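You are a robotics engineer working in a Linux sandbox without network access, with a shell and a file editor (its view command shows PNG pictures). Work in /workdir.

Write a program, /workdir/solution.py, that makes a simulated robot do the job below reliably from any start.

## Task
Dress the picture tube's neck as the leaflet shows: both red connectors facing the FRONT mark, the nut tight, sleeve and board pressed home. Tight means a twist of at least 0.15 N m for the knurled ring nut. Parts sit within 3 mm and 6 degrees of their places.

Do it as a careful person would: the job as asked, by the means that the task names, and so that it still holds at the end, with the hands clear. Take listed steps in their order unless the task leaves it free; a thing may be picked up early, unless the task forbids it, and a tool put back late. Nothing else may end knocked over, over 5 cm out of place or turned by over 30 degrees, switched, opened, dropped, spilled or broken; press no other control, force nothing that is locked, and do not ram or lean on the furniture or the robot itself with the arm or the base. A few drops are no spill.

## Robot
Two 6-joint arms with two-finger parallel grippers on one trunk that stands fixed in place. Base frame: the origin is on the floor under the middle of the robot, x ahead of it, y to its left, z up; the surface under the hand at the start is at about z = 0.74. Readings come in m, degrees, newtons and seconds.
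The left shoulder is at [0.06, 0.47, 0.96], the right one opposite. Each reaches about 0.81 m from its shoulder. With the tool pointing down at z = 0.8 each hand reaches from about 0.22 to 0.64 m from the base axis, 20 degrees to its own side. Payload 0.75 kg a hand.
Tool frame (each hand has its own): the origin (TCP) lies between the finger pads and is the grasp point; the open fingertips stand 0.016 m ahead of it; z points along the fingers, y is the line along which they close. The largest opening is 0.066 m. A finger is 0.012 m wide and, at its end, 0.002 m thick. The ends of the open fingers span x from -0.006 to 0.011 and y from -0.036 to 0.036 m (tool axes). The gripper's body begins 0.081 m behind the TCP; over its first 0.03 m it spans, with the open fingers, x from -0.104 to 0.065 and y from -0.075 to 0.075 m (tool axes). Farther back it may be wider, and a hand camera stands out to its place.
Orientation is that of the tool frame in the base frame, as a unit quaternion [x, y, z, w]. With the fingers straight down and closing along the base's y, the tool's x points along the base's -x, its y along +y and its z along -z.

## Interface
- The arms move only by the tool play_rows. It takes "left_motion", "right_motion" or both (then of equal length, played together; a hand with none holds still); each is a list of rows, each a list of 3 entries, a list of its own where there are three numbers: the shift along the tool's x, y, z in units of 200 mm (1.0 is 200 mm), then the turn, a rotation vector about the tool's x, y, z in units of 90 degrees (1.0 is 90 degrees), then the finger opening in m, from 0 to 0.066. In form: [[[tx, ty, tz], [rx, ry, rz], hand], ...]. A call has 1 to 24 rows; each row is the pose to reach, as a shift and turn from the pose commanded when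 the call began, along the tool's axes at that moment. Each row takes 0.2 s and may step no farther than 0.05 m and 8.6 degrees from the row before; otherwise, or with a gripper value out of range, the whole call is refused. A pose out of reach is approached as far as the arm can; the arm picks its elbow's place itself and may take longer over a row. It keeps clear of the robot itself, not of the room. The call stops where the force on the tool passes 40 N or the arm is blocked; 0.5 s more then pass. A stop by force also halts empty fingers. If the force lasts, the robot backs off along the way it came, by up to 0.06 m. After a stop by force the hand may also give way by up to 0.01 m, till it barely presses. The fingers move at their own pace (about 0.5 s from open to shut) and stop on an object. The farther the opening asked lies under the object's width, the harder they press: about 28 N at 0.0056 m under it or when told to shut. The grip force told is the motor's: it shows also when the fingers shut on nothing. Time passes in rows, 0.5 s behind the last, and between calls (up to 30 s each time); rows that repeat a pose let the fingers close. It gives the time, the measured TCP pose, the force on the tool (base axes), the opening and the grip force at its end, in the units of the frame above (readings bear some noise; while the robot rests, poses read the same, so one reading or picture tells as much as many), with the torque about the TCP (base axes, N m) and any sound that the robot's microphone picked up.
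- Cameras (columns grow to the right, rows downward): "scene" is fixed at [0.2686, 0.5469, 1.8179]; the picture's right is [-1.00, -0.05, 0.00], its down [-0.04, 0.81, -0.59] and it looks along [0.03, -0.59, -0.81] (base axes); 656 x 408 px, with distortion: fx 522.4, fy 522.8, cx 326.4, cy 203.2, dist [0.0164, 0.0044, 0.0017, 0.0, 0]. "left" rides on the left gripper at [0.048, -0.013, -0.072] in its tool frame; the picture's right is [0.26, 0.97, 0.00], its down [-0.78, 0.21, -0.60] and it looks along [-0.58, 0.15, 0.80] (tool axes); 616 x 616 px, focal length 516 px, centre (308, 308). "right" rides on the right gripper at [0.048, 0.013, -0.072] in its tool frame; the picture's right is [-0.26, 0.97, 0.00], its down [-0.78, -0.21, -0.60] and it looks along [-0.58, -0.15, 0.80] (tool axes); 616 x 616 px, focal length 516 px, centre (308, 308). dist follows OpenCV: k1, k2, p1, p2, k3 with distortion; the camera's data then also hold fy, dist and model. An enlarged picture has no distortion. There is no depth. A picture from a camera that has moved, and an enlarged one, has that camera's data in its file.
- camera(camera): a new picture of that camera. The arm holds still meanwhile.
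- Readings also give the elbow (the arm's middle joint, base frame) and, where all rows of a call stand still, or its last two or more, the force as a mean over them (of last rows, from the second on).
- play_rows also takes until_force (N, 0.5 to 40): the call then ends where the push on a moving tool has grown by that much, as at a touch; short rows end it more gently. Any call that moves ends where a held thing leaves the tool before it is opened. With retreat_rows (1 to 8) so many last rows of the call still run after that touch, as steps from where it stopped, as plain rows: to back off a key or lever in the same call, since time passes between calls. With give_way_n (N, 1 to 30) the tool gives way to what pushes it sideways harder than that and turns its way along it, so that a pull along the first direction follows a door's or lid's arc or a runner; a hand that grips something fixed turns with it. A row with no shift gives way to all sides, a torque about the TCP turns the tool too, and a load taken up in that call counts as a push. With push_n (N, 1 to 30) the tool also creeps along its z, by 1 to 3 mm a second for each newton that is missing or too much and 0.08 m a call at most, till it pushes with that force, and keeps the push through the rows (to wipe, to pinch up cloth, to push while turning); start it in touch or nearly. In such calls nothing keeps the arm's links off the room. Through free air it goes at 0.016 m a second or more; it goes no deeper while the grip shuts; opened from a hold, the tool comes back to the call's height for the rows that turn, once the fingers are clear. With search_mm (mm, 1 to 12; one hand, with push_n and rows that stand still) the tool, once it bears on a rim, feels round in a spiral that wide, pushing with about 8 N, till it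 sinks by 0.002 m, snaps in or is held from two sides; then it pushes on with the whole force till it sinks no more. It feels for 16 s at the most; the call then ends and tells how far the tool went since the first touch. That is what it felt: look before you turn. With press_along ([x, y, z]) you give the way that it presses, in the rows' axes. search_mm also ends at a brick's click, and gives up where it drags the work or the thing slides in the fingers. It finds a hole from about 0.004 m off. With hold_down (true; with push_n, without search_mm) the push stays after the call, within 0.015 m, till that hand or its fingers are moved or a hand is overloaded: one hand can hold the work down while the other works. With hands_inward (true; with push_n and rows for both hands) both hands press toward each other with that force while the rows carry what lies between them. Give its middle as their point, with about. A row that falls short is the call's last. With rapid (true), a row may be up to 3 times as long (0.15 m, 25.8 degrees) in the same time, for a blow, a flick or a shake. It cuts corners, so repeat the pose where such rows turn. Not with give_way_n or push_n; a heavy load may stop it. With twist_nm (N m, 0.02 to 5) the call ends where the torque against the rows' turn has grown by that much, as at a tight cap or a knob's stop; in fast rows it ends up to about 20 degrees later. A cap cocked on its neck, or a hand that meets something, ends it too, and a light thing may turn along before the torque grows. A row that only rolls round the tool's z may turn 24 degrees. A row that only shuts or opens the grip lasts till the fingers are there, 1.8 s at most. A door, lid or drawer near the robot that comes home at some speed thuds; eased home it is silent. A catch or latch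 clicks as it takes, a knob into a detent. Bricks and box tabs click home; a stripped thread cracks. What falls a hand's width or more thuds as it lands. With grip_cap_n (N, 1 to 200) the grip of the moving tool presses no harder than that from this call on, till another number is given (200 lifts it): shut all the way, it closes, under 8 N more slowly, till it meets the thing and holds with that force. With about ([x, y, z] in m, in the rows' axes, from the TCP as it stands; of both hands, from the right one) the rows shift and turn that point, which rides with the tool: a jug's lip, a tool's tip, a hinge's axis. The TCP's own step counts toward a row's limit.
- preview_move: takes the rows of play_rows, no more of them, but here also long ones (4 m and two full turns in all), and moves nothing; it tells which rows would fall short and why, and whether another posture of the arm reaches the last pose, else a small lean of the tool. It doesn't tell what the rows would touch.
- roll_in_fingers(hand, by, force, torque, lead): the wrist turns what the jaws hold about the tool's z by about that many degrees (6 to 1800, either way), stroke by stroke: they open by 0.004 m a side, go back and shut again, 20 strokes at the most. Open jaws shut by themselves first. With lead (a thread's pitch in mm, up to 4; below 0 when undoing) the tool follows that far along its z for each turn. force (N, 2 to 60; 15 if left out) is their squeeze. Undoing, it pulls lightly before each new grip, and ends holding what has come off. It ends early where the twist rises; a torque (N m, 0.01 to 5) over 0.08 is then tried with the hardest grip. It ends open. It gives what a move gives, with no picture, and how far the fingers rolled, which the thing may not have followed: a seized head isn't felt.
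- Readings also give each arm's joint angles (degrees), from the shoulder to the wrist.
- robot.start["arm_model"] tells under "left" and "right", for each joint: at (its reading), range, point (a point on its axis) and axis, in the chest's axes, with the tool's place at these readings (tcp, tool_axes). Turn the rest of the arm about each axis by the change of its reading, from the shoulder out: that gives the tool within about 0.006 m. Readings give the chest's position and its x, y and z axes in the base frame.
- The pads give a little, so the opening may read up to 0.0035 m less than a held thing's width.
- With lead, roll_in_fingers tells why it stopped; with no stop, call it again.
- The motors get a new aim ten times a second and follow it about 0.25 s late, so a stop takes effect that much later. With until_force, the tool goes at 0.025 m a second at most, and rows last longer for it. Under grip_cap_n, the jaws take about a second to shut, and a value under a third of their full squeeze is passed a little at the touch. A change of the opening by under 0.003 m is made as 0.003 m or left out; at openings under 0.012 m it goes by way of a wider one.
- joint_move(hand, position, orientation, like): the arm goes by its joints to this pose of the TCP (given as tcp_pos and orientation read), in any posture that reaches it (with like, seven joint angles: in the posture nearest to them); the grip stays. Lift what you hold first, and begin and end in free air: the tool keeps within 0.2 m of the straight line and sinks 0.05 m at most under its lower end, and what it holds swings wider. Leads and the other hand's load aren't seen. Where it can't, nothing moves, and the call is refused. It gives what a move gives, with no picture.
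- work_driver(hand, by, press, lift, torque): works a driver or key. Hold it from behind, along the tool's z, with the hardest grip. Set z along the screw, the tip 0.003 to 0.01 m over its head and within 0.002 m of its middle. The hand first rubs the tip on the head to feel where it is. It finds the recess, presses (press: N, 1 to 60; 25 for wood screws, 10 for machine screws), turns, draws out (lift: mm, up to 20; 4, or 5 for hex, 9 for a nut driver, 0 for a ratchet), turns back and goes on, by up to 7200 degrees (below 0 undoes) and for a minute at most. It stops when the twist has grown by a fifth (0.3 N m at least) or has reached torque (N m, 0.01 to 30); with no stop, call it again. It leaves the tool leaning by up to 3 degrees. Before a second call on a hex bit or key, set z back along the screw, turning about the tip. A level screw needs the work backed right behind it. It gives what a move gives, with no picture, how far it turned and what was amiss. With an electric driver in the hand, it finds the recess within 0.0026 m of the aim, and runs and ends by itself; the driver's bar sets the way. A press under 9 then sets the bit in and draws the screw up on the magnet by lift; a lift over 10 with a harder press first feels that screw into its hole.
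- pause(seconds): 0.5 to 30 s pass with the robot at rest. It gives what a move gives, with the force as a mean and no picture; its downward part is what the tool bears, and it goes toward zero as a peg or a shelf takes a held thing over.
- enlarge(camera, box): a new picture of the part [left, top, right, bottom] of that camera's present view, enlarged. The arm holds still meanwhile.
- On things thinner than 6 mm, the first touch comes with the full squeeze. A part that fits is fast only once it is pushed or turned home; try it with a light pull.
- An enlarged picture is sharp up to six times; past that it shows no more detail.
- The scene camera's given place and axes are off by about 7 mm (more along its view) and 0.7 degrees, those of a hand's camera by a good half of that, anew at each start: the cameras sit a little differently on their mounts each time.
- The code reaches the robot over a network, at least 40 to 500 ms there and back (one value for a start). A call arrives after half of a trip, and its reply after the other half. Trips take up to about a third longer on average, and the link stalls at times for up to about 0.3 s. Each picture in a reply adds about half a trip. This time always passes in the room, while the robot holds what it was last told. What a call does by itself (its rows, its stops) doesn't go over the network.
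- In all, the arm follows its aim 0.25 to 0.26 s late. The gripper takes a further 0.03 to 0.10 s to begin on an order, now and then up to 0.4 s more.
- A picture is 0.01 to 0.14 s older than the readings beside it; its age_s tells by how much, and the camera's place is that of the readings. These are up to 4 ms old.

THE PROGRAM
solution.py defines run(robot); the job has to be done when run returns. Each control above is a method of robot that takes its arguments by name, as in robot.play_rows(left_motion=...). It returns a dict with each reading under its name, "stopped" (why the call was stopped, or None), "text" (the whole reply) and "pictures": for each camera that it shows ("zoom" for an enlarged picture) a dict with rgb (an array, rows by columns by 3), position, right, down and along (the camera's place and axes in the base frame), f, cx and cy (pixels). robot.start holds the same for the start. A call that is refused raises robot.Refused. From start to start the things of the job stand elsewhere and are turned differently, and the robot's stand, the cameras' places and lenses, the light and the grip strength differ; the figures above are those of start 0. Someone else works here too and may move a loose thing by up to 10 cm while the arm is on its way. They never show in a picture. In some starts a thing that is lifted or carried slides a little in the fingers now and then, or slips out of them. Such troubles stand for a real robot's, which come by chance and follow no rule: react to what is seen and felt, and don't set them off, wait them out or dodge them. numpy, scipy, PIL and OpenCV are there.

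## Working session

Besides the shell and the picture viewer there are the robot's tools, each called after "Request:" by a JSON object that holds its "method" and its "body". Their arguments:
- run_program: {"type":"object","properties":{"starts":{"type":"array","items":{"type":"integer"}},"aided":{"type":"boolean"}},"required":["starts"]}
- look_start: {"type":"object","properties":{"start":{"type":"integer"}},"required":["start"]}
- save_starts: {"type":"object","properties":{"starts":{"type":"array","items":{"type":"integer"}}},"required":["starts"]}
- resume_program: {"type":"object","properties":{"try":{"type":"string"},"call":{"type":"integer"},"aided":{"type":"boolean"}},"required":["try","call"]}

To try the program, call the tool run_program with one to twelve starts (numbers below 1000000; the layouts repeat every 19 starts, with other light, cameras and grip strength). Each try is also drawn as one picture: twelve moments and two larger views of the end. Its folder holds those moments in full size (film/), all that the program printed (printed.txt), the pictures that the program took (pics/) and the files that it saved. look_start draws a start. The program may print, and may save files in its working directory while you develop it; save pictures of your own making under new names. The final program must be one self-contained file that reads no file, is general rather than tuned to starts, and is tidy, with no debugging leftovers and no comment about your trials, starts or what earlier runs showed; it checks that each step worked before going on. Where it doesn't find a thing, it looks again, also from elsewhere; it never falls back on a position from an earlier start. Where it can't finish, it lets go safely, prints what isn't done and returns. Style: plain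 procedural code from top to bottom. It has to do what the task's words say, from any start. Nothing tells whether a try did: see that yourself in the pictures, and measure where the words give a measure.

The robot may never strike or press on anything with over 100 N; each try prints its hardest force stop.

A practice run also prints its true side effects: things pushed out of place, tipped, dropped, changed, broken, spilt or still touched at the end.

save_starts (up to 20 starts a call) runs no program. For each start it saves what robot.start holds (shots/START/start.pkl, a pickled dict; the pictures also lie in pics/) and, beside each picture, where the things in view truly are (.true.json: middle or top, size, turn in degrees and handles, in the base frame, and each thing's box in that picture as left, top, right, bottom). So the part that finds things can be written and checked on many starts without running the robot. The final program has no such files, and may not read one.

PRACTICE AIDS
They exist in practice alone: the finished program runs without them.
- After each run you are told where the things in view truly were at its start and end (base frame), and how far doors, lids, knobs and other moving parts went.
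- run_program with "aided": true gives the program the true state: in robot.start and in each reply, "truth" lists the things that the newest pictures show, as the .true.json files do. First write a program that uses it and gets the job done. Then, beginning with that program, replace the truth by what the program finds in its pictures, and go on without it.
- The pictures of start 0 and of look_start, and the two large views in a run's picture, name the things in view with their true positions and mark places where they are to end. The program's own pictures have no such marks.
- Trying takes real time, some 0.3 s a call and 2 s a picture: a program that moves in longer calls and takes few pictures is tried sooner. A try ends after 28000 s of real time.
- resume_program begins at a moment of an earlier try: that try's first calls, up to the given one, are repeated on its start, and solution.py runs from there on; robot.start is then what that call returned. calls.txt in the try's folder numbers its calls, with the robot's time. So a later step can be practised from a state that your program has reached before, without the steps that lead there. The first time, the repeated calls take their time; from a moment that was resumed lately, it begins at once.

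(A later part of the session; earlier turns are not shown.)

View /workdir/pics/a.png

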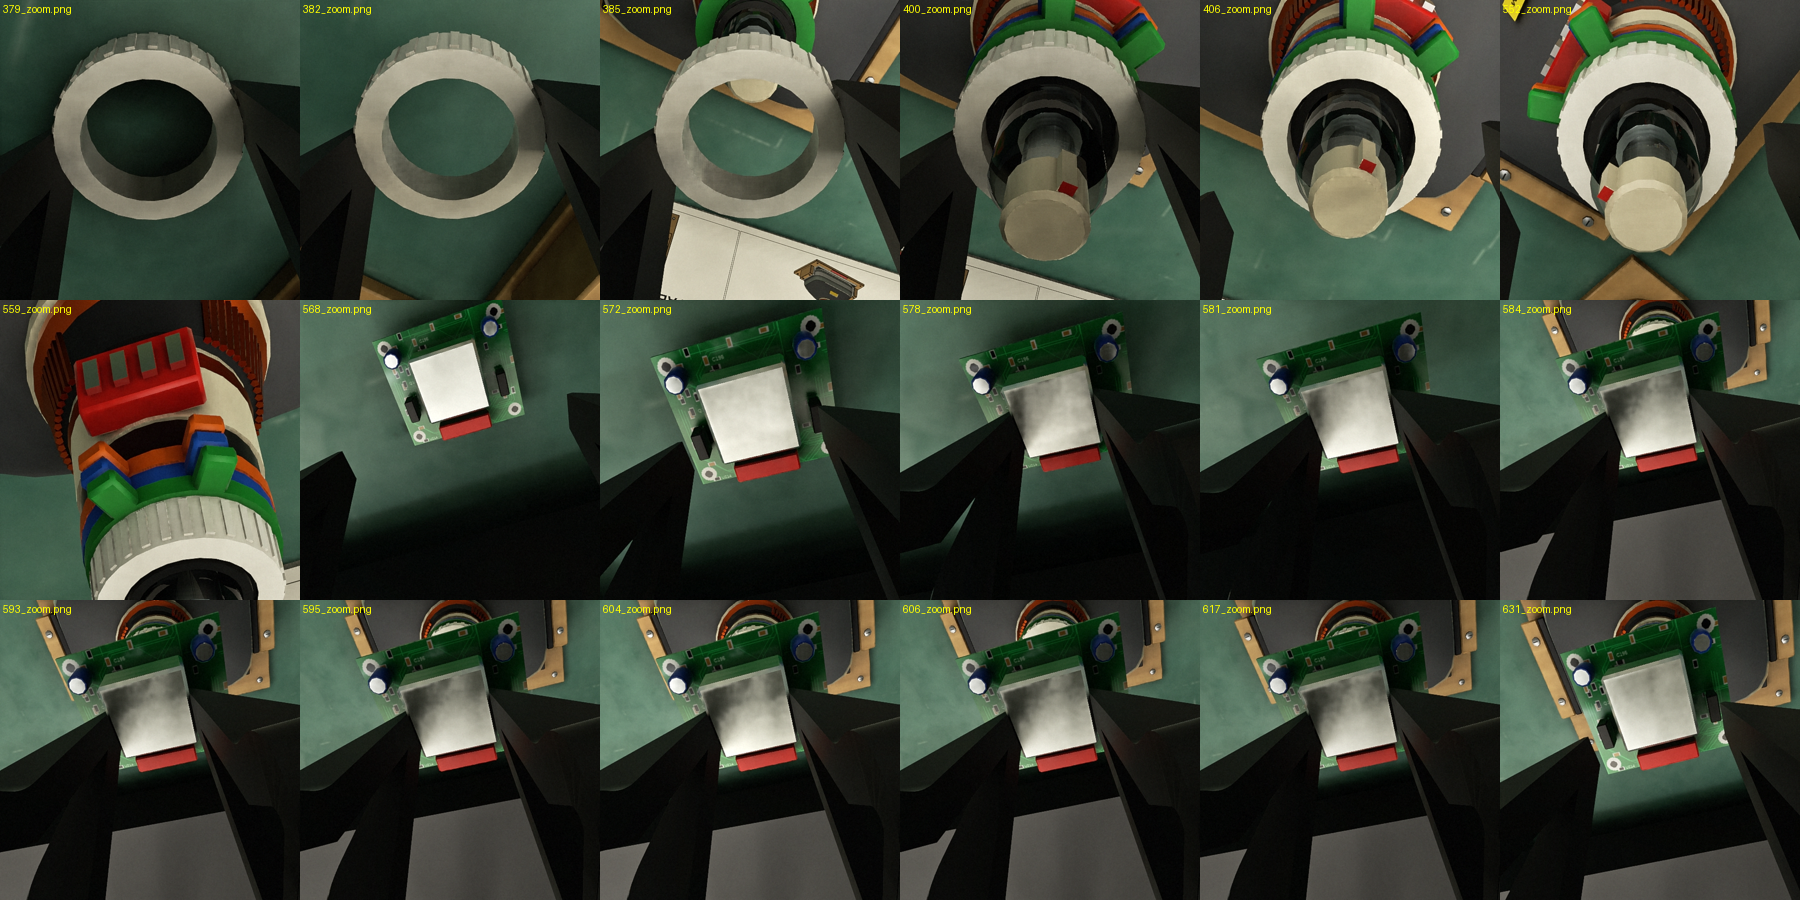

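View /workdir/pics/b.png

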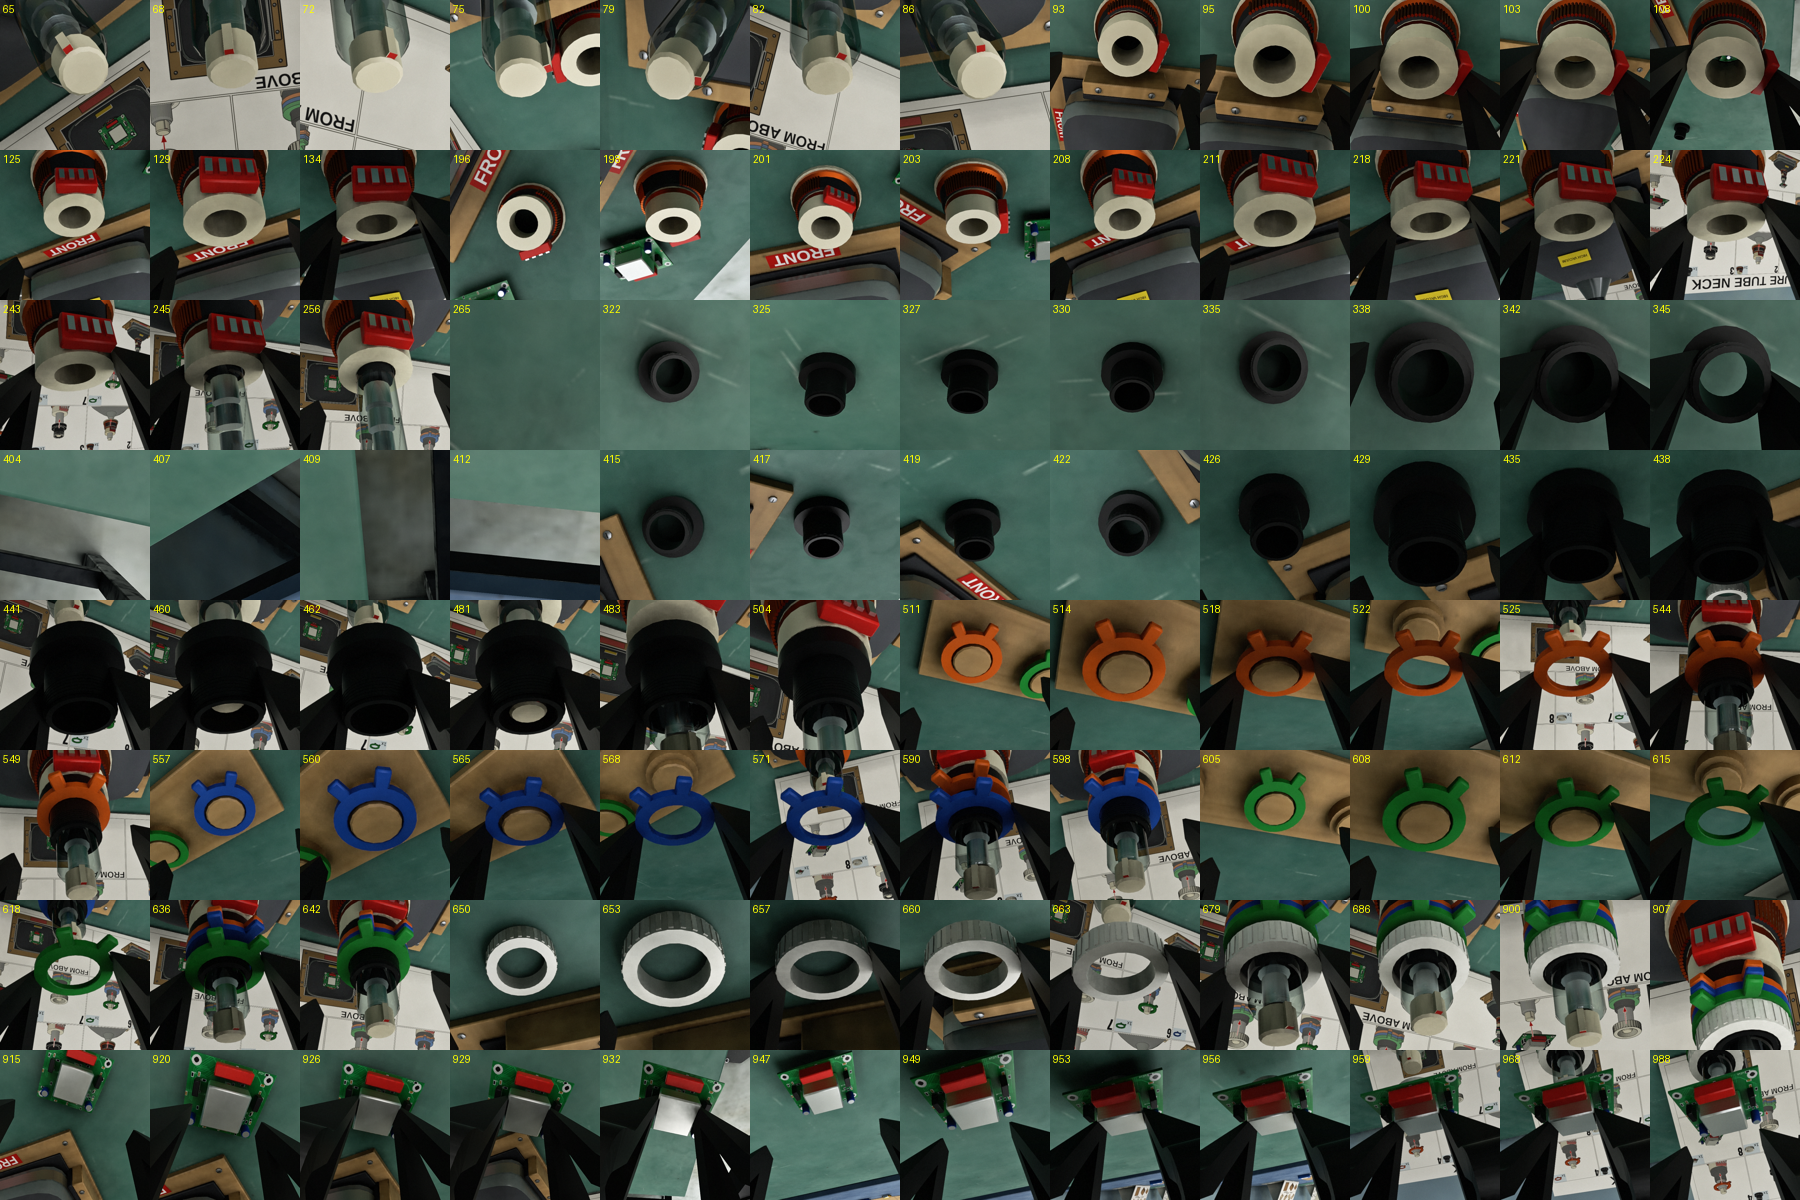

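View /workdir/pics/c.png

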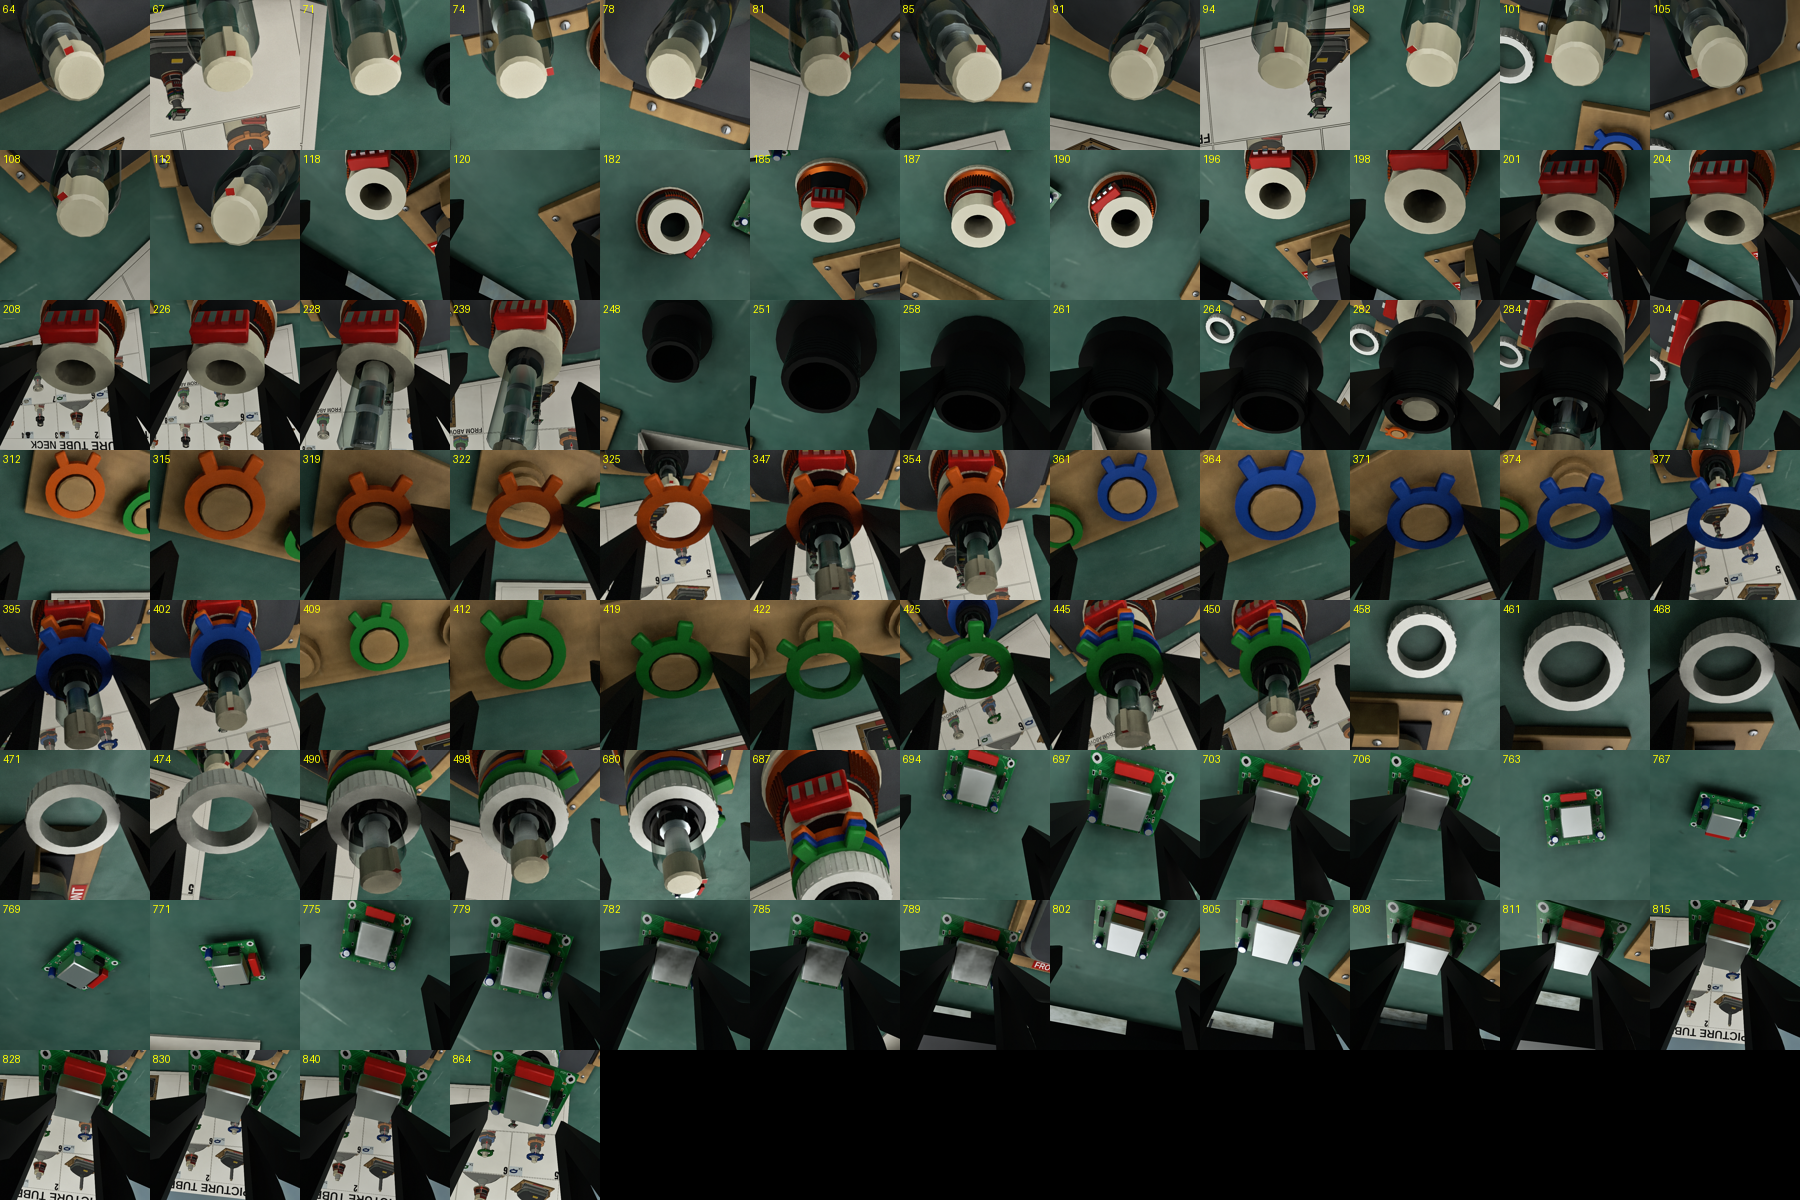

